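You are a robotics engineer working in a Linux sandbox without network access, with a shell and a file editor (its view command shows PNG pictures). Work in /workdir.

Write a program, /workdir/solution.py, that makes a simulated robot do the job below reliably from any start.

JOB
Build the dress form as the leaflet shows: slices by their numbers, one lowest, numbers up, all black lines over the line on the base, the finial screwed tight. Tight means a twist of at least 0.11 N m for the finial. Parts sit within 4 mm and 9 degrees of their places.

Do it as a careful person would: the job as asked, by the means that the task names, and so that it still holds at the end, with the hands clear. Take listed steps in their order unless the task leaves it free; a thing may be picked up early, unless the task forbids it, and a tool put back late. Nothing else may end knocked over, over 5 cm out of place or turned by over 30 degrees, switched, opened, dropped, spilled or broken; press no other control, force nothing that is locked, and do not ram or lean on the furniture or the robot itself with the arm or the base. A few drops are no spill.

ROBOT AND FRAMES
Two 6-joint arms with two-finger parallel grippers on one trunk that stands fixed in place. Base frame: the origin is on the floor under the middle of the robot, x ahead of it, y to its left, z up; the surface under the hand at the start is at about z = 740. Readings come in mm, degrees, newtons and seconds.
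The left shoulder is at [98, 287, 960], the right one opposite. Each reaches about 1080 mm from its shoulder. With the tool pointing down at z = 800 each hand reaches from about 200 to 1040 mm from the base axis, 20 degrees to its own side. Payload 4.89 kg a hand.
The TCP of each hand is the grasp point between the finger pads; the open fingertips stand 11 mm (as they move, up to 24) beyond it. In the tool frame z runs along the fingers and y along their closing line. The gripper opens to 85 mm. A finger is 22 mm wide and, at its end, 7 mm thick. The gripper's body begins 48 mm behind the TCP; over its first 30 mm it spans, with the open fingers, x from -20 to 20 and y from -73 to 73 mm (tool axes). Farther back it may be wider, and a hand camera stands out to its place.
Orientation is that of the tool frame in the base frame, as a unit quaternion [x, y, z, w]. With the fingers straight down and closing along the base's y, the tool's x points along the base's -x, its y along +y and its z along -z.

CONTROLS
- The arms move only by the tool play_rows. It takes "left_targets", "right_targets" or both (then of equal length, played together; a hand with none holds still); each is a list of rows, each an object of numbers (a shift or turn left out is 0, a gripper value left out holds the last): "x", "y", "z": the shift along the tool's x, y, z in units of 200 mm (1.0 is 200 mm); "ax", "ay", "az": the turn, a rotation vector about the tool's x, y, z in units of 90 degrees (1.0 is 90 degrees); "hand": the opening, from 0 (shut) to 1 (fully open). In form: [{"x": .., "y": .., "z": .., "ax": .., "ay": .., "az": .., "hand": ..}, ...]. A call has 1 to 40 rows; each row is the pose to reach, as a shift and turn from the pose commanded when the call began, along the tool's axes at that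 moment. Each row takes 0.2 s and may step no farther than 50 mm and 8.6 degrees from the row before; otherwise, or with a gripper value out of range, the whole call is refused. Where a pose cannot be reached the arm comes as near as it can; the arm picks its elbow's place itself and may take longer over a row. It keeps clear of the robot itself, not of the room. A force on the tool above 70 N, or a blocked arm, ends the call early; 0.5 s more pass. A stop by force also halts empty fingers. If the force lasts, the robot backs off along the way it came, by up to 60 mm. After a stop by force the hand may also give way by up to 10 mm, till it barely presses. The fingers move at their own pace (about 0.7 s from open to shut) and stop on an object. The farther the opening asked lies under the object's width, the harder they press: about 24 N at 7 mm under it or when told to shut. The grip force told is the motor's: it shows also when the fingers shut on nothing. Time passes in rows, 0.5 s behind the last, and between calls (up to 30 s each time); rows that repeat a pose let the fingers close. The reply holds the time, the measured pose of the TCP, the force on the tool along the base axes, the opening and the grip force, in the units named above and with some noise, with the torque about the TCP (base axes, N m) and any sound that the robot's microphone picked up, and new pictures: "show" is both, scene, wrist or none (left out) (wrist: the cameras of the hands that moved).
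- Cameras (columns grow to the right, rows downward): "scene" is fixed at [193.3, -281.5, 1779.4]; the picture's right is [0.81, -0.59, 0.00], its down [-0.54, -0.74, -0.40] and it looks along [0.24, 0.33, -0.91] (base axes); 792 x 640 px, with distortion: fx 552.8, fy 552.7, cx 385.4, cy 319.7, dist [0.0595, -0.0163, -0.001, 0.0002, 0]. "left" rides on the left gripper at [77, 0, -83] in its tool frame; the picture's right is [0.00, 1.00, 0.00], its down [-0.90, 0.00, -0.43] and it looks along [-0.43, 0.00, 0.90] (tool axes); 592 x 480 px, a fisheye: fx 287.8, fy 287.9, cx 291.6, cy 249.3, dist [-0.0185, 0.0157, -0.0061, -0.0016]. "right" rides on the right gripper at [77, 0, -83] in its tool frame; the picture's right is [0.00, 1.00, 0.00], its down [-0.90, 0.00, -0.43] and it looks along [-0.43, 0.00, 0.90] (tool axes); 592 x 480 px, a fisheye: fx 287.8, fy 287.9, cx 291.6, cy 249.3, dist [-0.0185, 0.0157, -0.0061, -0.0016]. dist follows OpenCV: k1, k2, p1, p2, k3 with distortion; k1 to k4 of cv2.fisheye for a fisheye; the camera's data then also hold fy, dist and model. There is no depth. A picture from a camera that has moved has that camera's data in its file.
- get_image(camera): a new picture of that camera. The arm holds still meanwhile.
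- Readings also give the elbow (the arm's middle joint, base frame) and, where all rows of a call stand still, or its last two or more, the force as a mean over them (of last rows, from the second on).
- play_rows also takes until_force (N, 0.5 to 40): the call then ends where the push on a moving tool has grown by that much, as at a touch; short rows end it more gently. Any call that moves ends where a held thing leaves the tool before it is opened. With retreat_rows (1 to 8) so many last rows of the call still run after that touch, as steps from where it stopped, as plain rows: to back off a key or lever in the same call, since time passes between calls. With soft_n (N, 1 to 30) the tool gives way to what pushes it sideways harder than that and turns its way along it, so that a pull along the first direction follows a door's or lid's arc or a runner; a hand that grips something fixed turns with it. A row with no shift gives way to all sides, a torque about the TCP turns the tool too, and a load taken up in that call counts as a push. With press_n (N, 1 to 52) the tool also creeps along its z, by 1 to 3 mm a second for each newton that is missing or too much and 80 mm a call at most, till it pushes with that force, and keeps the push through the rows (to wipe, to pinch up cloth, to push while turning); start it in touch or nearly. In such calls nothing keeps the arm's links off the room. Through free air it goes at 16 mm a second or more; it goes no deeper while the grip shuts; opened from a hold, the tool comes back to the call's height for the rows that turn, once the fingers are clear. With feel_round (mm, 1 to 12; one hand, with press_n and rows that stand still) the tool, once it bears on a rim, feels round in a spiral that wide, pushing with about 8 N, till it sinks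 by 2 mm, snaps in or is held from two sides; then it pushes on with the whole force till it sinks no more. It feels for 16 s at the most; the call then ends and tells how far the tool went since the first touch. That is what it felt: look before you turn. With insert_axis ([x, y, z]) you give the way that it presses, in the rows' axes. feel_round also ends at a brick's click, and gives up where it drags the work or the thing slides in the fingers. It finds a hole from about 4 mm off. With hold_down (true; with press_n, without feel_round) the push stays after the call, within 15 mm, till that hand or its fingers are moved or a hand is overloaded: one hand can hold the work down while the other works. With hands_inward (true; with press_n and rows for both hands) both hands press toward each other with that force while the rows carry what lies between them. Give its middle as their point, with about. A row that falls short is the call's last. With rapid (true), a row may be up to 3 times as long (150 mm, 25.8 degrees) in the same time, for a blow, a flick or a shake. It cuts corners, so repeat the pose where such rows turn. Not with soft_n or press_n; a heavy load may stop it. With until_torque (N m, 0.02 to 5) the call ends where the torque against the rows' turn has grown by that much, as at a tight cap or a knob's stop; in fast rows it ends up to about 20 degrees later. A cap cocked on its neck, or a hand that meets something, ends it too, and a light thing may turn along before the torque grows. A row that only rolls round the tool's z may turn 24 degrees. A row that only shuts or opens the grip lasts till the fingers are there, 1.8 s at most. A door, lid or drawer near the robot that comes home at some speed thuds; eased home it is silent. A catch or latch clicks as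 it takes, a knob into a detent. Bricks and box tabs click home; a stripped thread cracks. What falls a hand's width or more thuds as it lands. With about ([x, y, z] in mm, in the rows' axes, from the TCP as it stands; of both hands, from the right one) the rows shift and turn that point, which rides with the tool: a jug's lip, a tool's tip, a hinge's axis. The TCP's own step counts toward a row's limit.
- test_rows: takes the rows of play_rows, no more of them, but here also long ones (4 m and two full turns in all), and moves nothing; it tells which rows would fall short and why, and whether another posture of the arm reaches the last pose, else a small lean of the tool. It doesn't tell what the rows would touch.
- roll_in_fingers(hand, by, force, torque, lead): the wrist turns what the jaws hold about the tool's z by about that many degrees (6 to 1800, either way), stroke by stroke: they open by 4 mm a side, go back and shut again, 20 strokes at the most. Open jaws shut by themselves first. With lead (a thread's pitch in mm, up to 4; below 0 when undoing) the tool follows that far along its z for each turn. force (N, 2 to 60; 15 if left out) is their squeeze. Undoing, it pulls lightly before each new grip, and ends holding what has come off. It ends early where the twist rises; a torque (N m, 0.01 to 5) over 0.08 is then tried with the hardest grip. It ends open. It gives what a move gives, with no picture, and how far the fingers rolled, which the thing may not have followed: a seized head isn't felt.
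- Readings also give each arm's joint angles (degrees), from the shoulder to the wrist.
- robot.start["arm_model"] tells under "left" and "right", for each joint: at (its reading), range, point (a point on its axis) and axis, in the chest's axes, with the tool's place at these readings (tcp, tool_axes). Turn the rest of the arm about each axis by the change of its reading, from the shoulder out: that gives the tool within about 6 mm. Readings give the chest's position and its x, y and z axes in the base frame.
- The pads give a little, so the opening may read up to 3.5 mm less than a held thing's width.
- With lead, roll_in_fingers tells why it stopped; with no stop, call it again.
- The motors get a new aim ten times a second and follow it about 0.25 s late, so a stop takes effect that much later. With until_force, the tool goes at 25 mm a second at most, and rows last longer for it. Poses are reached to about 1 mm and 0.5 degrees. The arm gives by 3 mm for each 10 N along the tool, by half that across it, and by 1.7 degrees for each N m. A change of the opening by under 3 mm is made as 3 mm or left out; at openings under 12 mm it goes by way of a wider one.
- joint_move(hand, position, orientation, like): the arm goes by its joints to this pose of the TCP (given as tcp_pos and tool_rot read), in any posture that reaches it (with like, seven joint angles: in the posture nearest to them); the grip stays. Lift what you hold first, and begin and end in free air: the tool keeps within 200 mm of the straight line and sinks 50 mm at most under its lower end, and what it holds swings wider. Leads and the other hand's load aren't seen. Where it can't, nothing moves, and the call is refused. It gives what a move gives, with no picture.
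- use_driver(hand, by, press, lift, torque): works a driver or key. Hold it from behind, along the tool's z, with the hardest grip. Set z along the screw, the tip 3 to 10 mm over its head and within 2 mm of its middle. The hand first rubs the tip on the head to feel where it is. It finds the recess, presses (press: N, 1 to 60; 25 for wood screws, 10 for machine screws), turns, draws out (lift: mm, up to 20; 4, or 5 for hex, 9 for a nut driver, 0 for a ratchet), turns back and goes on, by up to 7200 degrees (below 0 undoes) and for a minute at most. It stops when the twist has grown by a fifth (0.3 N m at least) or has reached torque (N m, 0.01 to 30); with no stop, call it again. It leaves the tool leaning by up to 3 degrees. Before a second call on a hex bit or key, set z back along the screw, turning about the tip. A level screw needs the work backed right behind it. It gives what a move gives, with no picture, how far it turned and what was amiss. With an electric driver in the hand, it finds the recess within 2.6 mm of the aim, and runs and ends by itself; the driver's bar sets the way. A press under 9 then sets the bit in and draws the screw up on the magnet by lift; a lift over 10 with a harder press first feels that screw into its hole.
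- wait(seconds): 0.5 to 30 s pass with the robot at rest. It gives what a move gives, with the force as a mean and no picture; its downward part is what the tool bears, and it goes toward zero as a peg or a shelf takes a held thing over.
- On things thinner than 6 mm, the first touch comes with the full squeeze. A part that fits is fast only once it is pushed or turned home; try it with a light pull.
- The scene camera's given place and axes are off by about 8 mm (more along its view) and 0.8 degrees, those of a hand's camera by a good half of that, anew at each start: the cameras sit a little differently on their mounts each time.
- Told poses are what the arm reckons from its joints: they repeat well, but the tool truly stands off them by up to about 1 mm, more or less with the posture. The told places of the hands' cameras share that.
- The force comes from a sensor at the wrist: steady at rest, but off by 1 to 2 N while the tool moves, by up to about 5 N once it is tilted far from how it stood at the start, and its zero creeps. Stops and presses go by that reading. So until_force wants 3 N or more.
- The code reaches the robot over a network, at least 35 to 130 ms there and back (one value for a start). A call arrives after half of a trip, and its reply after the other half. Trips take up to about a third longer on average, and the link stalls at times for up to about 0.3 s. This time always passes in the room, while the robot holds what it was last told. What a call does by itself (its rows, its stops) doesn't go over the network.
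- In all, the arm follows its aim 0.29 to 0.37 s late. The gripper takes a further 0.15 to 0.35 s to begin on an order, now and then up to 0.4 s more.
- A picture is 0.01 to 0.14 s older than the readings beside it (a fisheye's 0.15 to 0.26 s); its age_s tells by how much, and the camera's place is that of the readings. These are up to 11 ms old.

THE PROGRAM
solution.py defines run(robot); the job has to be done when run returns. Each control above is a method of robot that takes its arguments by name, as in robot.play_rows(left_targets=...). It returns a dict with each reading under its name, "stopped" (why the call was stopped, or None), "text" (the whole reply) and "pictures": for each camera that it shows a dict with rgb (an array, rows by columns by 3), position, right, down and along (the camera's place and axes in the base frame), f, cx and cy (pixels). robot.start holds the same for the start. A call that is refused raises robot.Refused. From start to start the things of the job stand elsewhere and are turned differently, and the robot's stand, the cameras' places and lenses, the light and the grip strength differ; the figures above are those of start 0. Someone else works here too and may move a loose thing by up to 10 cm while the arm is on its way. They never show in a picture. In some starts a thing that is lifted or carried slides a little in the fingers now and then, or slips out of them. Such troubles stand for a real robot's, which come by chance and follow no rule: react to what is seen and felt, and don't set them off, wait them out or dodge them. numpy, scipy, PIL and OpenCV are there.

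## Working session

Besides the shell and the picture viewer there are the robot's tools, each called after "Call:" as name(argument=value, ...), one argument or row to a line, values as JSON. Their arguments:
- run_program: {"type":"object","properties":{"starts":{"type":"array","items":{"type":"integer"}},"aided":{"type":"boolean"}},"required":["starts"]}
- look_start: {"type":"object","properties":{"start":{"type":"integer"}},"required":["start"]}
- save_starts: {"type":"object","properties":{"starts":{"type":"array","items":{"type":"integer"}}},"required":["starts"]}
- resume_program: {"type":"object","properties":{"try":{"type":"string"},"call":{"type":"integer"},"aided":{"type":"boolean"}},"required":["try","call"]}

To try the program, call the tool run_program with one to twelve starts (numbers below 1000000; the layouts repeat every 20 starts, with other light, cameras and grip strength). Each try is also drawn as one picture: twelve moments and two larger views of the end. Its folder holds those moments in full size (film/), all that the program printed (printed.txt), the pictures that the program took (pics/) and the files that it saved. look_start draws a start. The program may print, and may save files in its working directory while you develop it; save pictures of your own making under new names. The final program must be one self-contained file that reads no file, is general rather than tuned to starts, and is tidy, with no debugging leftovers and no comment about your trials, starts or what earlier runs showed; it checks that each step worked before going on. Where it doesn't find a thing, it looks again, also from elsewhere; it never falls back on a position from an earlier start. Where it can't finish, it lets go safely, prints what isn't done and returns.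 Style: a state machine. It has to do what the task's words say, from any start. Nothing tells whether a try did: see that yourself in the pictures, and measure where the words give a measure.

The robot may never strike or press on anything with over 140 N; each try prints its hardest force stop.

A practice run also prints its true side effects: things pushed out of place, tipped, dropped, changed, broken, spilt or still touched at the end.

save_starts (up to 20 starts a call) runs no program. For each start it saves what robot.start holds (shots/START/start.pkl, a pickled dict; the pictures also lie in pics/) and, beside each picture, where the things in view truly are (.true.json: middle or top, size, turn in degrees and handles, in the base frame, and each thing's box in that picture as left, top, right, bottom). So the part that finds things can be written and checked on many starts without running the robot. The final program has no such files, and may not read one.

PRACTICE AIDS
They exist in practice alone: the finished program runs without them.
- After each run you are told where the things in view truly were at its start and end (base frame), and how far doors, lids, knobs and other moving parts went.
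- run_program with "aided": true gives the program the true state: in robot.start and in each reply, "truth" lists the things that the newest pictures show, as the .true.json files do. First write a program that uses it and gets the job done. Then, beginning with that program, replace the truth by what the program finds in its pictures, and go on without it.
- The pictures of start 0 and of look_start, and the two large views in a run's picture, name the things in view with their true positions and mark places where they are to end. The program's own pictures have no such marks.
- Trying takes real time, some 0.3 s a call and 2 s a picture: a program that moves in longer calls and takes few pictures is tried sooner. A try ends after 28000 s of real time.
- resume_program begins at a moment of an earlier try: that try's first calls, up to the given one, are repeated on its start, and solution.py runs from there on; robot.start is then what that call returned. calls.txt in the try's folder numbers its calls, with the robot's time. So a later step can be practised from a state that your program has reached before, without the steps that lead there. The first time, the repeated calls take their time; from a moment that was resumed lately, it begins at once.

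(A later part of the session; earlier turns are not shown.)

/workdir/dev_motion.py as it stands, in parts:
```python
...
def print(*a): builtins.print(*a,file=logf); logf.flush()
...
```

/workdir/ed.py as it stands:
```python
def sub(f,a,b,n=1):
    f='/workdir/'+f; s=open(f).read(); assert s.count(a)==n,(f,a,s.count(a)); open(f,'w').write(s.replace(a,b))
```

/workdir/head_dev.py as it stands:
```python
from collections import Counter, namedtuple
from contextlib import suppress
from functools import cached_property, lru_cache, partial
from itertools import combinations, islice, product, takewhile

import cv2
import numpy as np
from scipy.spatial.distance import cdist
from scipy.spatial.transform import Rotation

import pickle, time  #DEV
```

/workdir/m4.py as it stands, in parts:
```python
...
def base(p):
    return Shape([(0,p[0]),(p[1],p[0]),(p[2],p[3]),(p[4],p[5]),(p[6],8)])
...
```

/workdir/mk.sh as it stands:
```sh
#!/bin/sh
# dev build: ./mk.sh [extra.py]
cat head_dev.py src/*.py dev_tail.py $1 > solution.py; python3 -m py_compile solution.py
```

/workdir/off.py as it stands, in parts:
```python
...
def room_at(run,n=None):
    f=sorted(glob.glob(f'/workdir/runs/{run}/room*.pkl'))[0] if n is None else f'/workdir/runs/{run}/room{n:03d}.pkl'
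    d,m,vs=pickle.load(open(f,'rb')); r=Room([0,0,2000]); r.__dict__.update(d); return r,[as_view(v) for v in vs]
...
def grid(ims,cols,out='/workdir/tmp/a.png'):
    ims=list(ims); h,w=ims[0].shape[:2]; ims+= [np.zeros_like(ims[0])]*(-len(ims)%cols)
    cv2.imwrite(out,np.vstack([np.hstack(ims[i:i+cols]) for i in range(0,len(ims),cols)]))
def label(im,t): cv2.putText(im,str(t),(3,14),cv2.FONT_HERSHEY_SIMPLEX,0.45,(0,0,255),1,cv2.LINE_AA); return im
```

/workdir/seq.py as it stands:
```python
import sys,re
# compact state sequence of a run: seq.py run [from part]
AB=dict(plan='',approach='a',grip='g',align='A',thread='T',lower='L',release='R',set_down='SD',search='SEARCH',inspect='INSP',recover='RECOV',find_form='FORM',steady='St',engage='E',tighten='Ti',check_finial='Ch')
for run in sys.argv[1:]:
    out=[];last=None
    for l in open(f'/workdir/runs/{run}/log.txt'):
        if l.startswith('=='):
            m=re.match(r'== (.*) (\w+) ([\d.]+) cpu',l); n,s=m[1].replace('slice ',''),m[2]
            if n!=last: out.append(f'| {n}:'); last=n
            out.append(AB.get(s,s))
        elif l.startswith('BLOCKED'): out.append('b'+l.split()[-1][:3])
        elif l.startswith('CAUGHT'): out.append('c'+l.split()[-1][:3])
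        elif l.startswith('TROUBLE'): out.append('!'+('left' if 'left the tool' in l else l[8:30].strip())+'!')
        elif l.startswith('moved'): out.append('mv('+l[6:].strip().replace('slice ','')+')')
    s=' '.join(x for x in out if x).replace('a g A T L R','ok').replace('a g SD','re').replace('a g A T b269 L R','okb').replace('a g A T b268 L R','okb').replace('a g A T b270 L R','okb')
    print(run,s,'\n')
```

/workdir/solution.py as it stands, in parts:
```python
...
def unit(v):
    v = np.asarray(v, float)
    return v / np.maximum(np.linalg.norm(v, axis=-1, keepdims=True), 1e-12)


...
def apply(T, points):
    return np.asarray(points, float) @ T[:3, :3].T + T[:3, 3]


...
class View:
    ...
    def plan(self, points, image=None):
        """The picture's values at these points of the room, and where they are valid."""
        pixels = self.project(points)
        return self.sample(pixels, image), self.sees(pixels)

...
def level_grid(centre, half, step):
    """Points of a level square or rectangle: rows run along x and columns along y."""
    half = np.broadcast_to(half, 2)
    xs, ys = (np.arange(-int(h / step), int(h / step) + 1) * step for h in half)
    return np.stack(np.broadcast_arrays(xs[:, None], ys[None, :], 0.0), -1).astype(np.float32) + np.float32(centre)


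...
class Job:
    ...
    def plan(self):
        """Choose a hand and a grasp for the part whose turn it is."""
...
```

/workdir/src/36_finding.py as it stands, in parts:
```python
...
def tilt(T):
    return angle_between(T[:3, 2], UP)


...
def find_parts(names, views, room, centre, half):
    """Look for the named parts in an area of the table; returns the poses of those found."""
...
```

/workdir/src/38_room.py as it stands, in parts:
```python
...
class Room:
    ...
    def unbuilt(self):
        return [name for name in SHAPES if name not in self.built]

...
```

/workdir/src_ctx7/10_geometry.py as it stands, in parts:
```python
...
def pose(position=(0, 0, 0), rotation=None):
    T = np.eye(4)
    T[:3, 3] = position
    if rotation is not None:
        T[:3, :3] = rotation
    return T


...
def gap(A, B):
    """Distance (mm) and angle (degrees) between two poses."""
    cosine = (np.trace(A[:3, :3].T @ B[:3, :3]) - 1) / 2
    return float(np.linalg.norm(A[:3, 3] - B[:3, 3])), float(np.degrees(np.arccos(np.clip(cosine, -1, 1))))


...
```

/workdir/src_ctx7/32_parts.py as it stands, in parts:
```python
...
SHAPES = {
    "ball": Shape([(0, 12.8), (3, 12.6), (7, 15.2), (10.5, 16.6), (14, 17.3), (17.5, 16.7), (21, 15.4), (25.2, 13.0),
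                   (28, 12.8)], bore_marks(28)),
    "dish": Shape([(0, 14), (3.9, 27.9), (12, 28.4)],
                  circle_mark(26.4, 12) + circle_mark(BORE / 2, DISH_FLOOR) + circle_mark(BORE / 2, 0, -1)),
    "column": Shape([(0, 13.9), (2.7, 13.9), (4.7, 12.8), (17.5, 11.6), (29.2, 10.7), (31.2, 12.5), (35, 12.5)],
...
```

View /workdir/tmp/a.png

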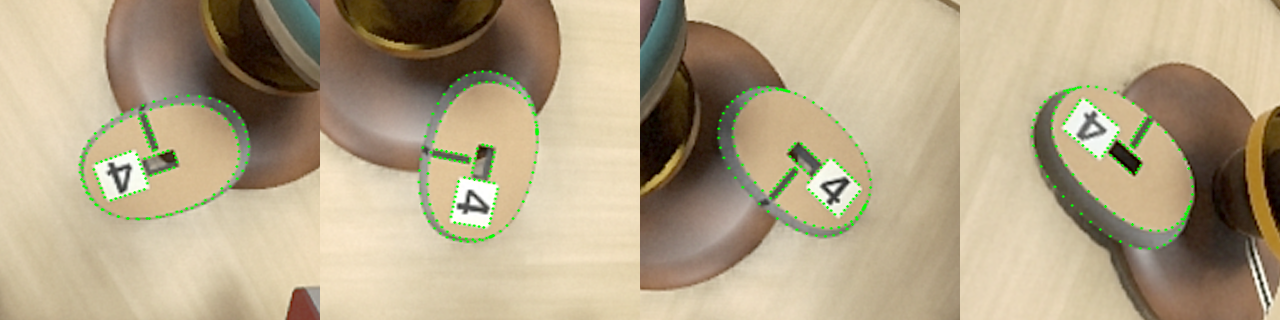

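```bash
cd /workdir && cat > t55.py <<'EOF'
from off import *
for f in sorted(glob.glob('runs/013*/room001.pkl'))[int(sys.argv[1])::2]:
    run=f.split('/')[1]; room,views=room_at(run,1); old=dict(room.loose); room.loose={}; t=time.time()
    new=find_parts(room.unbuilt(),views,room,room.base[:3,3],(280,560))
    d=[(k,np.round(gap(old[k],new[k]),1)) for k in old if k in new and (gap(old[k]@pose(SHAPES[k].middle),new[k]@pose(SHAPES[k].middle))[0]>0.7 or abs(tilt(old[k])-tilt(new[k]))>2)]
    print(run,len(old),len(new),'lost',set(old)-set(new),'won',set(new)-set(old),d,round(time.time()-t,1),flush=True)
EOF
(timeout 500 python3 t55.py 0 > tmp/o0.txt 2>&1 &); timeout 500 python3 t55.py 1 > tmp/o1.txt 2>&1; sleep 8; cat tmp/o0.txt tmp/o1.txt; grep -h ORACLE runs/013_start5/log.txt | cut -c1-170 | sort | uniq -c | sort -rn | head -8; grep -n -B6 'fell short' runs/013_start5/log.txt | cut -c1-190 | tail -8
```

```text
013_start0 19 19 lost set() won set() [] 9.1
013_start16 19 19 lost set() won set() [] 8.3
013_start2 19 19 lost set() won set() [] 10.4
013_start4 18 18 lost set() won set() [] 12.4
013_start6 19 19 lost set() won set() [] 8.5
013_start8 19 19 lost set() won set() [] 8.7
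013_start14 18 18 lost set() won set() [] 11.4
013_start18 19 19 lost set() won set() [] 8.5
013_start3 19 19 lost set() won set() [] 8.9
013_start5 19 19 lost set() won set() [] 8.6
013_start7 18 18 lost set() won set() [] 10.6
013_start9 18 18 lost set() won set() [] 11.9
      2 ORACLE [ 487.73   -8.1  1042.96] 2 (row 1: the arm would meet the robot's body; short by 7.0 mm and 0.0 degrees; another post
      2 ORACLE [ 487.73   -8.1  1042.96] 2 (row 1: the arm would meet the robot's body; short by 34.0 mm and 0.0 degrees; another pos
      1 ORACLE [233.66 288.67 842.16] 3 (row 12: the arm would meet the robot's body; short by 3.0 mm and 0.0 degrees; no clear po
      1 ORACLE [233.66 288.67 842.16] 2 (row 9: the arm would meet the robot's body; short by 4.0 mm and 3.0 degrees; no clear pos
      1 ORACLE [233.66 288.67 842.16] 2 (row 9: the arm would meet the robot's body; short by 3.0 mm and 0.0 degrees; no clear pos
      1 ORACLE [233.66 288.67 842.16] 2 (row 12: the arm would meet the robot's body; short by 3.0 mm and 0.0 degrees; no clear po
      1 ORACLE [233.66 288.67 842.16] 1 (row 2: the arm would meet the robot's body; short by 6.0 mm and 5.0 degrees; no clear pos
      1 ORACLE [233.66 288.67 842.16] 1 (row 2: the arm would meet the robot's body; short by 5.0 mm and 5.0 degrees; no clear pos
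1345-ORACLE [233.66 288.67 842.16] 2 (row 9: the arm would meet the robot's body; short by 4.0 mm and 3.0 degrees; no clear pos
1346-ORACLE [233.66 288.67 842.16] 3 (row 12: the arm would meet the robot's body; short by 3.0 mm and 0.0 degrees; no clear po
1347-ORACLE [233.66 288.67 842.16] 2 (row 12: the arm would meet the robot's body; short by 3.0 mm and 0.0 degrees; no clear po
1348-l 34  [233.66 288.67 842.16] err [ 1.14  1.33  1.84  0.11 -0.26  0.39] F [ 0.6 -1.3  0.4] w 85.3 0.0 t 2352.8  
1349-l 2  [233.66 288.67 842.16] err [ 1.14  1.33  1.94  0.11 -0.26  0.39] F [ 0.7 -1.3  0.6] w 85.3 0.1 t 2354.0  
1350-l 2  [233.66 288.67 842.16] err [ 1.14  1.33  1.94  0.11 -0.26  0.39] F [ 0.6 -1.4  0.4] w 85.3 0.1 t 2355.2  
1351:TROUBLE the arm fell short 
```

```bash
cd /workdir
cat > t56.py <<'EOF'
from off import *
ims=[]
for f in sorted(glob.glob('runs/013*/room001.pkl'))+[f'runs/011_start{s}/room001.pkl' for s in (1,10,12,13,17,19)]:
    run=f.split('/')[1]; room,views=room_at(run,1)
    g=level_grid((150,0,0),(150,210),1.25)[::-1,::-1]; pts=apply(room.leaflet,g).astype(np.float32)
    c=apply(room.leaflet,(150,0,0))
    v=max(views,key=lambda v:v.plan(pts[::8,::8])[1].mean()**3*(unit(v.eye-c)@room.leaflet[:3,2])/np.linalg.norm(v.eye-c))
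    im,ok=v.plan(pts,v.rgb); ims.append(label(np.ascontiguousarray(im[:,:,::-1]),run))
grid(ims,5)
EOF
python3 t56.py; ./mk.sh; python3 lint.py solution.py | grep -v 'long\|unused local' | head
```

```text
undefined []
unused ['_t0', 'os', 'run', 'slice_shape']
unused attrs []
unknown self attrs []
```

View /workdir/tmp/a.png

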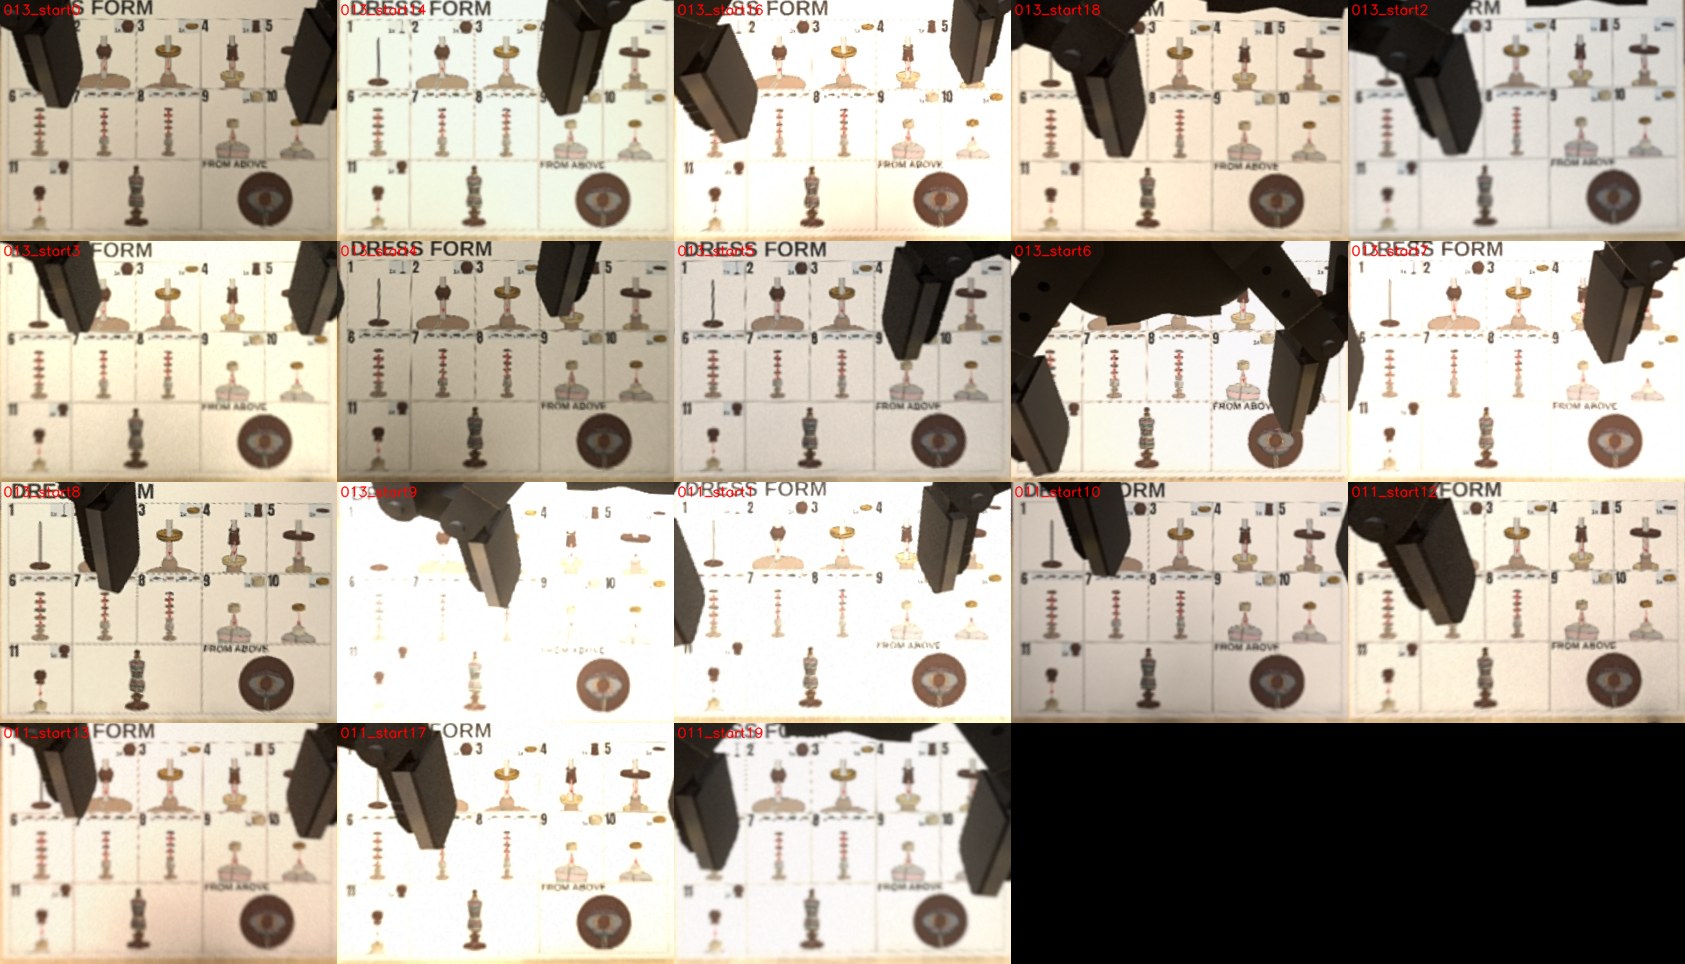

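Call:
run_program(
  starts=[0,5,9,18,21,30,31,32,33,35,37,39],
  aided=true,
)

```text
start 0: the program ran to its end; ended at 1281 s after 623 calls; force stops 0; side effects: none; picture: runs/014_start0/film.png
truly, at the start (base frame, mm): dress form base middle [508.0, 43.0, 875.0], turned 11.0 degrees; stem ball middle [383.0, -166.0, 762.0], turned 92.0 degrees; pin dish middle [617.0, 302.0, 751.0], turned -160.0 degrees; stem column middle [425.0, 190.0, 765.0], turned 7.0 degrees; hip plate middle [492.0, -144.0, 752.0], turned 82.0 degrees; body slice middle [456.0, -354.0, 754.0], turned -44.0 degrees; body slice middle [315.0, 314.0, 754.0], turned -165.0 degrees; body slice middle [337.0, -82.0, 752.0], turned 90.0 degrees; body slice middle [407.0, 415.0, 754.0], turned -98.0 degrees; body slice middle [511.0, 264.0, 754.0], turned 31.0 degrees; body slice middle [305.0, -384.0, 754.0], turned -74.0 degrees; body slice middle [309.0, 405.0, 754.0], turned 127.0 degrees; body slice middle [397.0, -234.0, 754.0], turned -93.0 degrees; body slice middle [402.0, 315.0, 754.0], turned -91.0 degrees; body slice middle [318.0, -239.0, 754.0], turned -84.0 degrees; body slice middle [501.0, 429.0, 754.0], turned -180.0 degrees
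truly, at the end (base frame, mm): dress form base middle [508.0, 43.0, 875.0], turned 10.0 degrees; pin dish middle [508.0, 43.0, 794.0], turned -167.0 degrees; stem column middle [507.0, 42.0, 808.0], turned 67.0 degrees; hip plate middle [508.0, 43.0, 830.0], turned -170.0 degrees; body slice middle [507.0, 45.0, 841.0], turned 11.0 degrees; body slice middle [507.0, 45.0, 853.0], turned 9.0 degrees; body slice middle [507.0, 45.0, 864.0], turned 10.0 degrees; body slice middle [508.0, 44.0, 876.0], turned 10.0 degrees; body slice middle [508.0, 43.0, 888.0], turned 10.0 degrees; body slice middle [508.0, 42.0, 900.0], turned 10.0 degrees; body slice middle [508.0, 42.0, 912.0], turned 10.0 degrees; body slice middle [509.0, 40.0, 924.0], turned 10.0 degrees; body slice middle [509.0, 39.0, 936.0], turned 11.0 degrees; body slice middle [508.0, 39.0, 948.0], turned 11.0 degrees; body slice middle [508.0, 41.0, 960.0], turned 10.0 degrees; body slice middle [508.0, 43.0, 972.0], turned 11.0 degrees
The dress form is built.

start 5: the program ran to its end; ended at 1814 s after 912 calls; force stops 0; side effects: none; picture: runs/014_start5/film.png
truly, at the start (base frame, mm): dress form base middle [432.0, -73.0, 875.0], turned 69.0 degrees; stem ball middle [370.0, -247.0, 762.0], turned -95.0 degrees; pin dish middle [426.0, 226.0, 754.0], turned -93.0 degrees; stem column middle [497.0, 180.0, 765.0], turned 50.0 degrees; hip plate middle [463.0, -245.0, 752.0], turned -124.0 degrees; body slice middle [370.0, -447.0, 754.0], turned -89.0 degrees; body slice middle [270.0, 225.0, 754.0], turned -85.0 degrees; body slice middle [263.0, -247.0, 754.0], turned 105.0 degrees; body slice middle [327.0, 344.0, 754.0], turned 95.0 degrees; body slice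 middle [490.0, 94.0, 754.0], turned -161.0 degrees; body slice middle [277.0, -478.0, 754.0], turned -83.0 degrees; body slice middle [232.0, 346.0, 754.0], turned 89.0 degrees; body slice middle [370.0, -322.0, 754.0], turned 58.0 degrees; body slice middle [343.0, 226.0, 754.0], turned -91.0 degrees; body slice middle [286.0, -347.0, 754.0], turned -88.0 degrees; body slice middle [473.0, 326.0, 754.0], turned 166.0 degrees
truly, at the end (base frame, mm): dress form base middle [432.0, -73.0, 875.0], turned 69.0 degrees; pin dish middle [432.0, -73.0, 794.0], turned -95.0 degrees; hip plate middle [432.0, -74.0, 830.0], turned 68.0 degrees; body slice middle [430.0, -73.0, 841.0], turned 68.0 degrees; body slice middle [430.0, -73.0, 853.0], turned 69.0 degrees; body slice middle [430.0, -72.0, 864.0], turned 69.0 degrees; body slice middle [431.0, -73.0, 876.0], turned 69.0 degrees; body slice middle [432.0, -74.0, 888.0], turned 69.0 degrees; body slice middle [433.0, -74.0, 900.0], turned 69.0 degrees; body slice middle [433.0, -74.0, 912.0], turned 69.0 degrees; body slice middle [435.0, -75.0, 924.0], turned 69.0 degrees; body slice middle [436.0, -75.0, 936.0], turned 70.0 degrees; body slice middle [436.0, -75.0, 948.0], turned 69.0 degrees; body slice middle [433.0, -74.0, 960.0], turned 69.0 degrees; body slice middle [431.0, -74.0, 972.0], turned 69.0 degrees; neck middle [432.0, -74.0, 984.0], turned -138.0 degrees
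The dress form is built.

start 9: the program ran to its end; ended at 1343 s after 653 calls; force stops 0; side effects: none; picture: runs/014_start9/film.png
truly, at the start (base frame, mm): dress form base middle [670.0, -77.0, 875.0], turned 91.0 degrees; stem ball middle [574.0, -195.0, 762.0], turned 57.0 degrees; pin dish middle [738.0, 285.0, 754.0], turned 27.0 degrees; stem column middle [570.0, 79.0, 765.0], turned 177.0 degrees; hip plate middle [644.0, -271.0, 752.0], turned 17.0 degrees; body slice middle [580.0, -449.0, 754.0], turned -105.0 degrees; body slice middle [475.0, 206.0, 754.0], turned -81.0 degrees; body slice middle [480.0, -240.0, 754.0], turned -95.0 degrees; body slice middle [575.0, 369.0, 753.0], turned -71.0 degrees; body slice middle [632.0, 132.0, 754.0], turned -156.0 degrees; body slice middle [483.0, -484.0, 754.0], turned -12.0 degrees; body slice middle [460.0, 320.0, 754.0], turned 79.0 degrees; body slice middle [554.0, -339.0, 754.0], turned -96.0 degrees; body slice middle [547.0, 213.0, 754.0], turned -86.0 degrees; body slice middle [466.0, -418.0, 754.0], turned -178.0 degrees; body slice middle [674.0, 373.0, 754.0], turned -16.0 degrees
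truly, at the end (base frame, mm): dress form base middle [670.0, -77.0, 875.0], turned 91.0 degrees; stem ball middle [669.0, -78.0, 774.0], turned -69.0 degrees; pin dish middle [670.0, -77.0, 794.0], turned 28.0 degrees; stem column middle [669.0, -77.0, 808.0], turned -89.0 degrees; body slice middle [667.0, -77.0, 841.0], turned 91.0 degrees; body slice middle [668.0, -77.0, 853.0], turned 91.0 degrees; body slice middle [668.0, -77.0, 864.0], turned 91.0 degrees; body slice middle [669.0, -77.0, 876.0], turned 90.0 degrees; body slice middle [670.0, -77.0, 888.0], turned 91.0 degrees; body slice middle [670.0, -77.0, 900.0], turned 91.0 degrees; body slice middle [671.0, -77.0, 912.0], turned 91.0 degrees; body slice middle [673.0, -77.0, 924.0], turned 91.0 degrees; body slice middle [674.0, -77.0, 936.0], turned 91.0 degrees; body slice middle [673.0, -77.0, 948.0], turned 90.0 degrees; body slice middle [671.0, -77.0, 960.0], turned 90.0 degrees; body slice middle [669.0, -77.0, 972.0], turned 90.0 degrees
The dress form is built.

start 18: the program ran to its end; ended at 2685 s after 1724 calls; force stops 0; side effects: none; picture: runs/014_start18/film.png
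truly, at the start (base frame, mm): dress form base middle [436.0, -52.0, 875.0], turned -94.0 degrees; stem ball middle [356.0, -225.0, 762.0], turned -94.0 degrees; pin dish middle [434.0, 210.0, 754.0], turned -101.0 degrees; stem column middle [518.0, 167.0, 765.0], turned 148.0 degrees; hip plate middle [442.0, -191.0, 752.0], turned -100.0 degrees; body slice middle [396.0, -479.0, 752.0], turned -153.0 degrees; body slice middle [265.0, 249.0, 754.0], turned 90.0 degrees; body slice middle [279.0, -225.0, 754.0], turned -96.0 degrees; body slice middle [370.0, 319.0, 754.0], turned -106.0 degrees; body slice middle [415.0, 71.0, 754.0], turned 175.0 degrees; body slice middle [285.0, -456.0, 754.0], turned -122.0 degrees; body slice middle [289.0, 351.0, 754.0], turned 89.0 degrees; body slice middle [353.0, -324.0, 754.0], turned -96.0 degrees; body slice middle [352.0, 221.0, 754.0], turned -99.0 degrees; body slice middle [273.0, -325.0, 754.0], turned -87.0 degrees; body slice middle [488.0, 342.0, 754.0], turned -70.0 degrees
truly, at the end (base frame, mm): dress form base middle [437.0, -52.0, 875.0], turned -94.0 degrees; pin dish middle [436.0, -52.0, 794.0], turned -102.0 degrees; stem column middle [437.0, -51.0, 808.0], turned 157.0 degrees; hip plate middle [436.0, -52.0, 830.0], turned -94.0 degrees; body slice middle [439.0, -52.0, 841.0], turned -95.0 degrees; body slice middle [439.0, -52.0, 853.0], turned -95.0 degrees; body slice middle [439.0, -52.0, 864.0], turned -94.0 degrees; body slice middle [438.0, -52.0, 876.0], turned -94.0 degrees; body slice middle [436.0, -51.0, 888.0], turned -94.0 degrees; body slice middle [436.0, -51.0, 900.0], turned -94.0 degrees; body slice middle [435.0, -51.0, 912.0], turned -95.0 degrees; body slice middle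 [433.0, -51.0, 924.0], turned -94.0 degrees; body slice middle [433.0, -51.0, 936.0], turned -94.0 degrees; body slice middle [433.0, -52.0, 948.0], turned -94.0 degrees; body slice middle [305.0, -49.0, 746.0], turned -89.0 degrees; body slice middle [318.0, 87.0, 754.0], turned 174.0 degrees
Not done: slice 11, slice 12, neck, cap, finial

start 21: the program ran to its end; ended at 1323 s after 627 calls; force stops 0; side effects: none; picture: runs/014_start21/film.png
truly, at the start (base frame, mm): dress form base middle [493.0, -96.0, 875.0], turned -58.0 degrees; stem ball middle [395.0, -305.0, 762.0], turned -135.0 degrees; pin dish middle [522.0, 180.0, 754.0], turned 32.0 degrees; stem column middle [554.0, 279.0, 765.0], turned -148.0 degrees; hip plate middle [478.0, -234.0, 750.0], turned -179.0 degrees; body slice middle [436.0, -511.0, 754.0], turned 8.0 degrees; body slice middle [290.0, 150.0, 754.0], turned -85.0 degrees; body slice middle [316.0, -239.0, 752.0], turned 74.0 degrees; body slice middle [380.0, 259.0, 754.0], turned -96.0 degrees; body slice middle [460.0, 87.0, 754.0], turned 23.0 degrees; body slice middle [309.0, -514.0, 754.0], turned -148.0 degrees; body slice middle [302.0, 273.0, 754.0], turned -172.0 degrees; body slice middle [431.0, -424.0, 754.0], turned -115.0 degrees; body slice middle [378.0, 159.0, 754.0], turned -89.0 degrees; body slice middle [319.0, -400.0, 754.0], turned -83.0 degrees; body slice middle [454.0, 319.0, 752.0], turned -66.0 degrees
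truly, at the end (base frame, mm): dress form base middle [493.0, -96.0, 875.0], turned -58.0 degrees; stem ball middle [492.0, -96.0, 774.0], turned 157.0 degrees; pin dish middle [493.0, -96.0, 794.0], turned 83.0 degrees; stem column middle [493.0, -97.0, 808.0], turned -148.0 degrees; hip plate middle [493.0, -96.0, 830.0], turned -58.0 degrees; body slice middle [495.0, -95.0, 841.0], turned -57.0 degrees; body slice middle [495.0, -95.0, 853.0], turned -57.0 degrees; body slice middle [495.0, -95.0, 864.0], turned -57.0 degrees; body slice middle [494.0, -96.0, 876.0], turned -57.0 degrees; body slice middle [493.0, -96.0, 888.0], turned -57.0 degrees; body slice middle [492.0, -97.0, 900.0], turned -58.0 degrees; body slice middle [492.0, -97.0, 912.0], turned -57.0 degrees; body slice middle [490.0, -98.0, 924.0], turned -58.0 degrees; body slice middle [490.0, -98.0, 936.0], turned -58.0 degrees; body slice middle [490.0, -98.0, 948.0], turned -59.0 degrees; body slice middle [492.0, -97.0, 960.0], turned -58.0 degrees
The dress form is built.

start 30: the program ran to its end; ended at 361 s after 208 calls; force stops 0; side effects: none; picture: runs/014_start30/film.png
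truly, at the start (base frame, mm): dress form base middle [571.0, -117.0, 875.0], turned -169.0 degrees; stem ball middle [621.0, -296.0, 762.0], turned 105.0 degrees; pin dish middle [649.0, 169.0, 754.0], turned -145.0 degrees; stem column middle [690.0, 24.0, 753.0], turned -73.0 degrees; hip plate middle [471.0, -244.0, 752.0], turned -96.0 degrees; body slice middle [448.0, -511.0, 753.0], turned 54.0 degrees; body slice middle [390.0, 181.0, 754.0], turned -89.0 degrees; body slice middle [379.0, -237.0, 754.0], turned -4.0 degrees; body slice middle [515.0, 284.0, 754.0], turned -179.0 degrees; body slice middle [570.0, 21.0, 753.0], turned -132.0 degrees; body slice middle [339.0, -475.0, 754.0], turned -159.0 degrees; body slice middle [362.0, 290.0, 754.0], turned -106.0 degrees; body slice middle [441.0, -325.0, 754.0], turned -85.0 degrees; body slice middle [463.0, 176.0, 754.0], turned -95.0 degrees; body slice middle [344.0, -357.0, 754.0], turned -44.0 degrees; body slice middle [637.0, 266.0, 754.0], turned 41.0 degrees
truly, at the end (base frame, mm): dress form base middle [571.0, -117.0, 875.0], turned -169.0 degrees; stem ball middle [572.0, -118.0, 774.0], turned 147.0 degrees; pin dish middle [571.0, -116.0, 794.0], turned 154.0 degrees; stem column middle [454.0, -117.0, 753.0], turned -73.0 degrees; hip plate middle [471.0, -244.0, 752.0], turned -96.0 degrees; body slice middle [448.0, -511.0, 753.0], turned 54.0 degrees; body slice middle [390.0, 181.0, 754.0], turned -89.0 degrees; body slice middle [379.0, -237.0, 754.0], turned -4.0 degrees; body slice middle [515.0, 284.0, 754.0], turned -179.0 degrees; body slice middle [570.0, 21.0, 753.0], turned -132.0 degrees; body slice middle [339.0, -475.0, 754.0], turned -159.0 degrees; body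 slice middle [362.0, 290.0, 754.0], turned -106.0 degrees; body slice middle [441.0, -325.0, 754.0], turned -85.0 degrees; body slice middle [463.0, 176.0, 754.0], turned -95.0 degrees; body slice middle [344.0, -357.0, 754.0], turned -44.0 degrees; body slice middle [637.0, 266.0, 754.0], turned 41.0 degrees
Not done: column, plate, slice 1, slice 2, slice 3, slice 4, slice 5, slice 6, slice 7, slice 8, slice 9, slice 10, slice 11, slice 12, neck, cap, finial

start 31: the program ran to its end; ended at 1446 s after 715 calls; force stops 0; side effects: none; picture: runs/014_start31/film.png
truly, at the start (base frame, mm): dress form base middle [490.0, -22.0, 875.0], turned 143.0 degrees; stem ball middle [554.0, -218.0, 762.0], turned -41.0 degrees; pin dish middle [597.0, 314.0, 754.0], turned -10.0 degrees; stem column middle [633.0, 138.0, 753.0], turned -88.0 degrees; hip plate middle [473.0, -180.0, 752.0], turned -93.0 degrees; body slice middle [412.0, -385.0, 754.0], turned -84.0 degrees; body slice middle [329.0, 265.0, 754.0], turned -86.0 degrees; body slice middle [317.0, -193.0, 754.0], turned -91.0 degrees; body slice middle [407.0, 365.0, 754.0], turned -98.0 degrees; body slice middle [440.0, 145.0, 754.0], turned 139.0 degrees; body slice middle [331.0, -392.0, 754.0], turned -82.0 degrees; body slice middle [326.0, 365.0, 754.0], turned -89.0 degrees; body slice middle [398.0, -286.0, 754.0], turned -92.0 degrees; body slice middle [402.0, 265.0, 754.0], turned -91.0 degrees; body slice middle [320.0, -293.0, 754.0], turned -82.0 degrees; body slice middle [484.0, 365.0, 754.0], turned -91.0 degrees
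truly, at the end (base frame, mm): dress form base middle [490.0, -22.0, 875.0], turned 143.0 degrees; pin dish middle [489.0, -22.0, 794.0], turned 18.0 degrees; stem column middle [490.0, -21.0, 808.0], turned -143.0 degrees; hip plate middle [490.0, -22.0, 830.0], turned -37.0 degrees; body slice middle [488.0, -23.0, 841.0], turned 143.0 degrees; body slice middle [489.0, -24.0, 853.0], turned 144.0 degrees; body slice middle [489.0, -24.0, 864.0], turned 143.0 degrees; body slice middle [489.0, -23.0, 876.0], turned 144.0 degrees; body slice middle [490.0, -22.0, 888.0], turned 144.0 degrees; body slice middle [490.0, -21.0, 900.0], turned 143.0 degrees; body slice middle [490.0, -21.0, 912.0], turned 143.0 degrees; body slice middle [492.0, -19.0, 924.0], turned 143.0 degrees; body slice middle [492.0, -19.0, 936.0], turned 143.0 degrees; body slice middle [492.0, -19.0, 948.0], turned 143.0 degrees; body slice middle [490.0, -21.0, 960.0], turned 143.0 degrees; body slice middle [490.0, -22.0, 972.0], turned 143.0 degrees
The dress form is built.

start 32: the program ran to its end; ended at 1372 s after 684 calls; force stops 0; side effects: none; picture: runs/014_start32/film.png
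truly, at the start (base frame, mm): dress form base middle [531.0, -79.0, 875.0], turned 95.0 degrees; stem ball middle [603.0, -276.0, 762.0], turned 82.0 degrees; pin dish middle [617.0, 293.0, 754.0], turned 9.0 degrees; stem column middle [659.0, 96.0, 761.0], turned -64.0 degrees; hip plate middle [556.0, -195.0, 752.0], turned 96.0 degrees; body slice middle [458.0, -425.0, 754.0], turned -88.0 degrees; body slice middle [374.0, 213.0, 754.0], turned -88.0 degrees; body slice middle [382.0, -186.0, 754.0], turned 93.0 degrees; body slice middle [458.0, 359.0, 753.0], turned -61.0 degrees; body slice middle [550.0, 80.0, 754.0], turned -140.0 degrees; body slice middle [349.0, -439.0, 754.0], turned -103.0 degrees; body slice middle [374.0, 313.0, 754.0], turned -91.0 degrees; body slice middle [454.0, -253.0, 754.0], turned -81.0 degrees; body slice middle [447.0, 210.0, 754.0], turned -93.0 degrees; body slice middle [373.0, -325.0, 754.0], turned -87.0 degrees; body slice middle [532.0, 307.0, 754.0], turned -93.0 degrees
truly, at the end (base frame, mm): dress form base middle [531.0, -79.0, 875.0], turned 95.0 degrees; pin dish middle [531.0, -78.0, 794.0], turned 29.0 degrees; stem column middle [531.0, -79.0, 808.0], turned -6.0 degrees; hip plate middle [532.0, -79.0, 830.0], turned 96.0 degrees; body slice middle [529.0, -79.0, 841.0], turned 94.0 degrees; body slice middle [530.0, -79.0, 853.0], turned 95.0 degrees; body slice middle [529.0, -79.0, 864.0], turned 95.0 degrees; body slice middle [530.0, -79.0, 876.0], turned 95.0 degrees; body slice middle [531.0, -79.0, 888.0], turned 94.0 degrees; body slice middle [532.0, -79.0, 900.0], turned 95.0 degrees; body slice middle [533.0, -79.0, 912.0], turned 95.0 degrees; body slice middle [535.0, -79.0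, 924.0], turned 95.0 degrees; body slice middle [535.0, -79.0, 936.0], turned 95.0 degrees; body slice middle [535.0, -78.0, 948.0], turned 95.0 degrees; body slice middle [533.0, -79.0, 960.0], turned 95.0 degrees; body slice middle [531.0, -79.0, 972.0], turned 95.0 degrees
The dress form is built.

start 33: the program ran to its end; ended at 1201 s after 599 calls; force stops 0; side effects: none; picture: runs/014_start33/film.png
truly, at the start (base frame, mm): dress form base middle [677.0, -21.0, 875.0], turned -98.0 degrees; stem ball middle [654.0, -454.0, 762.0], turned 139.0 degrees; pin dish middle [638.0, 231.0, 754.0], turned -98.0 degrees; stem column middle [584.0, 153.0, 765.0], turned 50.0 degrees; hip plate middle [640.0, -178.0, 752.0], turned 125.0 degrees; body slice middle [558.0, -425.0, 754.0], turned -88.0 degrees; body slice middle [483.0, 244.0, 754.0], turned -91.0 degrees; body slice middle [488.0, -219.0, 754.0], turned 76.0 degrees; body slice middle [559.0, 341.0, 754.0], turned -65.0 degrees; body slice middle [664.0, 142.0, 754.0], turned 105.0 degrees; body slice middle [476.0, -425.0, 754.0], turned -87.0 degrees; body slice middle [468.0, 335.0, 754.0], turned -90.0 degrees; body slice middle [552.0, -325.0, 754.0], turned -96.0 degrees; body slice middle [556.0, 238.0, 754.0], turned -96.0 degrees; body slice middle [452.0, -349.0, 754.0], turned -164.0 degrees; body slice middle [670.0, 358.0, 754.0], turned 3.0 degrees
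truly, at the end (base frame, mm): dress form base middle [677.0, -20.0, 875.0], turned -98.0 degrees; stem ball middle [677.0, -21.0, 774.0], turned 76.0 degrees; pin dish middle [677.0, -21.0, 794.0], turned -75.0 degrees; stem column middle [677.0, -21.0, 808.0], turned 132.0 degrees; hip plate middle [677.0, -21.0, 830.0], turned 83.0 degrees; body slice middle [679.0, -21.0, 841.0], turned -99.0 degrees; body slice middle [679.0, -21.0, 853.0], turned -99.0 degrees; body slice middle [679.0, -21.0, 864.0], turned -98.0 degrees; body slice middle [678.0, -21.0, 876.0], turned -98.0 degrees; body slice middle [677.0, -20.0, 888.0], turned -99.0 degrees; body slice middle [676.0, -20.0, 900.0], turned -99.0 degrees; body slice middle [676.0, -20.0, 912.0], turned -98.0 degrees; body slice middle [674.0, -20.0, 924.0], turned -98.0 degrees; body slice middle [673.0, -20.0, 936.0], turned -98.0 degrees; body slice middle [673.0, -20.0, 948.0], turned -98.0 degrees; body slice middle [676.0, -20.0, 960.0], turned -99.0 degrees
The dress form is built.

start 35: the program ran to its end; ended at 1317 s after 665 calls; force stops 0; side effects: none; picture: runs/014_start35/film.png
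truly, at the start (base frame, mm): dress form base middle [458.0, -28.0, 875.0], turned 72.0 degrees; stem ball middle [385.0, -176.0, 756.0], turned 54.0 degrees; pin dish middle [615.0, 201.0, 751.0], turned -152.0 degrees; stem column middle [404.0, 146.0, 765.0], turned 133.0 degrees; hip plate middle [504.0, -277.0, 752.0], turned 107.0 degrees; body slice middle [410.0, -481.0, 754.0], turned -112.0 degrees; body slice middle [329.0, 215.0, 754.0], turned -86.0 degrees; body slice middle [309.0, -225.0, 754.0], turned -112.0 degrees; body slice middle [405.0, 347.0, 754.0], turned -99.0 degrees; body slice middle [495.0, 101.0, 754.0], turned -138.0 degrees; body slice middle [303.0, -437.0, 754.0], turned 45.0 degrees; body slice middle [306.0, 302.0, 754.0], turned 170.0 degrees; body slice middle [400.0, -343.0, 754.0], turned -96.0 degrees; body slice middle [402.0, 215.0, 754.0], turned -91.0 degrees; body slice middle [301.0, -342.0, 754.0], turned 130.0 degrees; body slice middle [519.0, 308.0, 754.0], turned 162.0 degrees
truly, at the end (base frame, mm): dress form base middle [458.0, -28.0, 875.0], turned 72.0 degrees; stem ball middle [458.0, -28.0, 774.0], turned 131.0 degrees; pin dish middle [458.0, -29.0, 794.0], turned -159.0 degrees; hip plate middle [458.0, -28.0, 830.0], turned 72.0 degrees; body slice middle [456.0, -27.0, 841.0], turned 73.0 degrees; body slice middle [456.0, -27.0, 853.0], turned 73.0 degrees; body slice middle [455.0, -28.0, 864.0], turned 73.0 degrees; body slice middle [456.0, -28.0, 876.0], turned 73.0 degrees; body slice middle [458.0, -28.0, 888.0], turned 73.0 degrees; body slice middle [458.0, -28.0, 900.0], turned 74.0 degrees; body slice middle [459.0, -28.0, 912.0], turned 73.0 degrees; body slice middle [461.0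, -29.0, 924.0], turned 73.0 degrees; body slice middle [462.0, -29.0, 936.0], turned 73.0 degrees; body slice middle [461.0, -29.0, 948.0], turned 72.0 degrees; body slice middle [459.0, -28.0, 960.0], turned 72.0 degrees; body slice middle [457.0, -28.0, 972.0], turned 72.0 degrees
The dress form is built.

start 37: the program ran to its end; ended at 1508 s after 873 calls; force stops 0; side effects: none; picture: runs/014_start37/film.png
truly, at the start (base frame, mm): dress form base middle [679.0, -19.0, 875.0], turned -9.0 degrees; stem ball middle [689.0, -149.0, 762.0], turned 153.0 degrees; pin dish middle [807.0, 272.0, 754.0], turned -153.0 degrees; stem column middle [618.0, 107.0, 765.0], turned -59.0 degrees; hip plate middle [711.0, -383.0, 752.0], turned 11.0 degrees; body slice middle [608.0, -375.0, 754.0], turned -88.0 degrees; body slice middle [547.0, 242.0, 754.0], turned -83.0 degrees; body slice middle [523.0, -126.0, 753.0], turned 142.0 degrees; body slice middle [612.0, 402.0, 752.0], turned 146.0 degrees; body slice middle [669.0, 162.0, 754.0], turned 80.0 degrees; body slice middle [502.0, -374.0, 754.0], turned 136.0 degrees; body slice middle [538.0, 341.0, 754.0], turned -86.0 degrees; body slice middle [603.0, -274.0, 754.0], turned -96.0 degrees; body slice middle [619.0, 246.0, 754.0], turned -88.0 degrees; body slice middle [514.0, -278.0, 754.0], turned 127.0 degrees; body slice middle [703.0, 382.0, 754.0], turned -68.0 degrees
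truly, at the end (base frame, mm): dress form base middle [678.0, -19.0, 875.0], turned -8.0 degrees; stem ball middle [678.0, -19.0, 774.0], turned 175.0 degrees; pin dish middle [678.0, -19.0, 794.0], turned -142.0 degrees; stem column middle [678.0, -19.0, 808.0], turned 7.0 degrees; body slice middle [679.0, -18.0, 841.0], turned -8.0 degrees; body slice middle [678.0, -17.0, 853.0], turned -8.0 degrees; body slice middle [679.0, -17.0, 864.0], turned -8.0 degrees; body slice middle [678.0, -18.0, 876.0], turned -9.0 degrees; body slice middle [678.0, -20.0, 888.0], turned -8.0 degrees; body slice middle [678.0, -20.0, 900.0], turned -8.0 degrees; body slice middle [678.0, -21.0, 912.0], turned -8.0 degrees; body slice middle [677.0, -23.0, 924.0], turned -9.0 degrees; body slice middle [678.0, -23.0, 936.0], turned -8.0 degrees; body slice middle [678.0, -23.0, 948.0], turned -9.0 degrees; body slice middle [544.0, -19.0, 746.0], turned -6.0 degrees; body slice middle [558.0, 110.0, 754.0], turned 86.0 degrees
Not done: slice 11, slice 12, neck, cap, finial

start 39: the program ran to its end; ended at 1189 s after 584 calls; force stops 0; side effects: none; picture: runs/014_start39/film.png
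truly, at the start (base frame, mm): dress form base middle [479.0, -56.0, 875.0], turned 120.0 degrees; stem ball middle [483.0, -241.0, 762.0], turned 8.0 degrees; pin dish middle [531.0, 233.0, 754.0], turned 111.0 degrees; stem column middle [561.0, 100.0, 765.0], turned -36.0 degrees; hip plate middle [469.0, -464.0, 752.0], turned 85.0 degrees; body slice middle [363.0, -482.0, 754.0], turned 84.0 degrees; body slice middle [336.0, 220.0, 754.0], turned -83.0 degrees; body slice middle [325.0, -243.0, 754.0], turned -96.0 degrees; body slice middle [404.0, 349.0, 754.0], turned -11.0 degrees; body slice middle [443.0, 88.0, 754.0], turned 31.0 degrees; body slice middle [286.0, -472.0, 754.0], turned -118.0 degrees; body slice middle [297.0, 327.0, 754.0], turned 166.0 degrees; body slice middle [398.0, -343.0, 754.0], turned -96.0 degrees; body slice middle [409.0, 224.0, 754.0], turned -88.0 degrees; body slice middle [319.0, -343.0, 754.0], turned -87.0 degrees; body slice middle [510.0, 374.0, 754.0], turned -154.0 degrees
truly, at the end (base frame, mm): dress form base middle [479.0, -56.0, 875.0], turned 120.0 degrees; stem ball middle [478.0, -56.0, 774.0], turned 8.0 degrees; pin dish middle [480.0, -56.0, 794.0], turned 135.0 degrees; stem column middle [478.0, -57.0, 808.0], turned -63.0 degrees; hip plate middle [479.0, -56.0, 830.0], turned -58.0 degrees; body slice middle [477.0, -57.0, 841.0], turned 121.0 degrees; body slice middle [477.0, -57.0, 853.0], turned 121.0 degrees; body slice middle [477.0, -57.0, 864.0], turned 120.0 degrees; body slice middle [479.0, -57.0, 876.0], turned 121.0 degrees; body slice middle [479.0, -56.0, 888.0], turned 121.0 degrees; body slice middle [480.0, -56.0, 900.0], turned 121.0 degrees; body slice middle [480.0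, -55.0, 912.0], turned 121.0 degrees; body slice middle [482.0, -54.0, 924.0], turned 121.0 degrees; body slice middle [483.0, -54.0, 936.0], turned 121.0 degrees; body slice middle [483.0, -54.0, 948.0], turned 121.0 degrees; body slice middle [481.0, -56.0, 960.0], turned 121.0 degrees
The dress form is built.
```

```bash
cd /workdir; python3 seq.py $(ls runs | grep '^014') | sed 's/ball: start find_room survey/ball:/; s/| [a-z0-9]*: okb* |/|/g; s/| [a-z0-9]*: okb* |/|/g' | cut -c1-700 | grep -v '^$'
```

```text
014_start0 | dish: re ok | plate: a g A !left! RECOV INSP SEARCH re ok | 3: re ok | 7: ok | 11: ok | neck: re ok | finial: a g A St A E Ti Ti R INSP Ch | None: finish 
014_start18 | plate: okb | 1: re okb | 3: a g A SD ok | 4: a g A !left! RECOV INSP SEARCH re ok | 7: a g A T !left! RECOV INSP | 11: a g A !left! RECOV INSP SEARCH a re SEARCH INSP SEARCH INSP SEARCH INSP SEARCH INSP SEARCH INSP SEARCH INSP SEARCH INSP SEARCH INSP SEARCH INSP SEARCH INSP SEARCH INSP give_up 
014_start21 | plate: a mv(plate) SEARCH re SEARCH re ok | 3: re ok | 7: ok | 11: re ok | neck: re ok | finial: a g A St A E Ti Ti R INSP Ch | None: finish 
014_start30 | column: re SEARCH a a re SEARCH a re SEARCH a re SEARCH give_up 
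014_start31 | column: re SEARCH re a mv(column) SEARCH ok | 3: ok | 4: re ok | 5: re ok | 6: a g A T b267 L R | 7: a g !left! RECOV SD ok | 9: re ok | 11: re !left! RECOV SEARCH re okb | 12: a g !out of reach! RECOV SEARCH re ok | finial: a g A St A E Ti Ti R INSP Ch | None: finish 
014_start32 | column: re ok | 3: ok | 4: re ok | 8: ok | 9: a g A !left! RECOV SEARCH a re SEARCH ok | neck: ok | finial: a a re SEARCH a re SEARCH re a g A St A E Ti Ti R INSP Ch | None: finish 
014_start33 | plate: a re SEARCH ok | 4: ok | 5: re ok | 9: a g A T b249 L R | 10: re ok | 11: re ok | finial: a g A St A E Ti Ti R INSP Ch | None: finish 
014_start35 | ball: re ok | dish: re ok | 2: ok | 3: re ok | 5: a mv(9) SEARCH re ok | 7: re ok | 9: re okb | 10: re ok | 11: re ok | finial: a g A St A E Ti Ti R INSP Ch | None: finish 
014_start37 | plate: ok | 3: re ok | 4: re a g A T b267 L R | 5: re !left! RECOV SEARCH ok | 6: re ok | 7: a g A T b268 b246 L c228 R | 8: re ok | 10: re ok | 11: a g A !left! RECOV SEARCH re SEARCH a g A !left! RECOV SEARCH re SEARCH re !left! RECOV SEARCH INSP SEARCH re SEARCH give_up 
014_start39 | plate: ok | 1: re ok | 5: ok | 8: a g A T b267 L R | 9: re ok | 12: re okb | finial: a g A St A E Ti Ti R INSP Ch | None: finish 
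014_start5 | plate: a g A SD ok | 2: a mv(2) SEARCH re ok | 3: re ok | 4: re a g A !left! RECOV INSP SEARCH re ok | 5: re ok | 6: re a g !left! RECOV SEARCH ok | 7: re !left! RECOV SEARCH re ok | 8: re ok | 9: re ok | 10: a g A !left! RECOV SEARCH ok | 11: re ok | 12: a g A !left! RECOV SEARCH a re SEARCH re ok | finial: a g A St A E Ti Ti R INSP Ch | None: finish 
014_start9 | plate: a g A SD ok | 3: a g A !left! RECOV SEARCH re ok | 4: re a g A T b267 L R | 6: re okb | 10: ok | 11: re ok | finial: a g A St A E Ti Ti R INSP Ch | None: finish 
```

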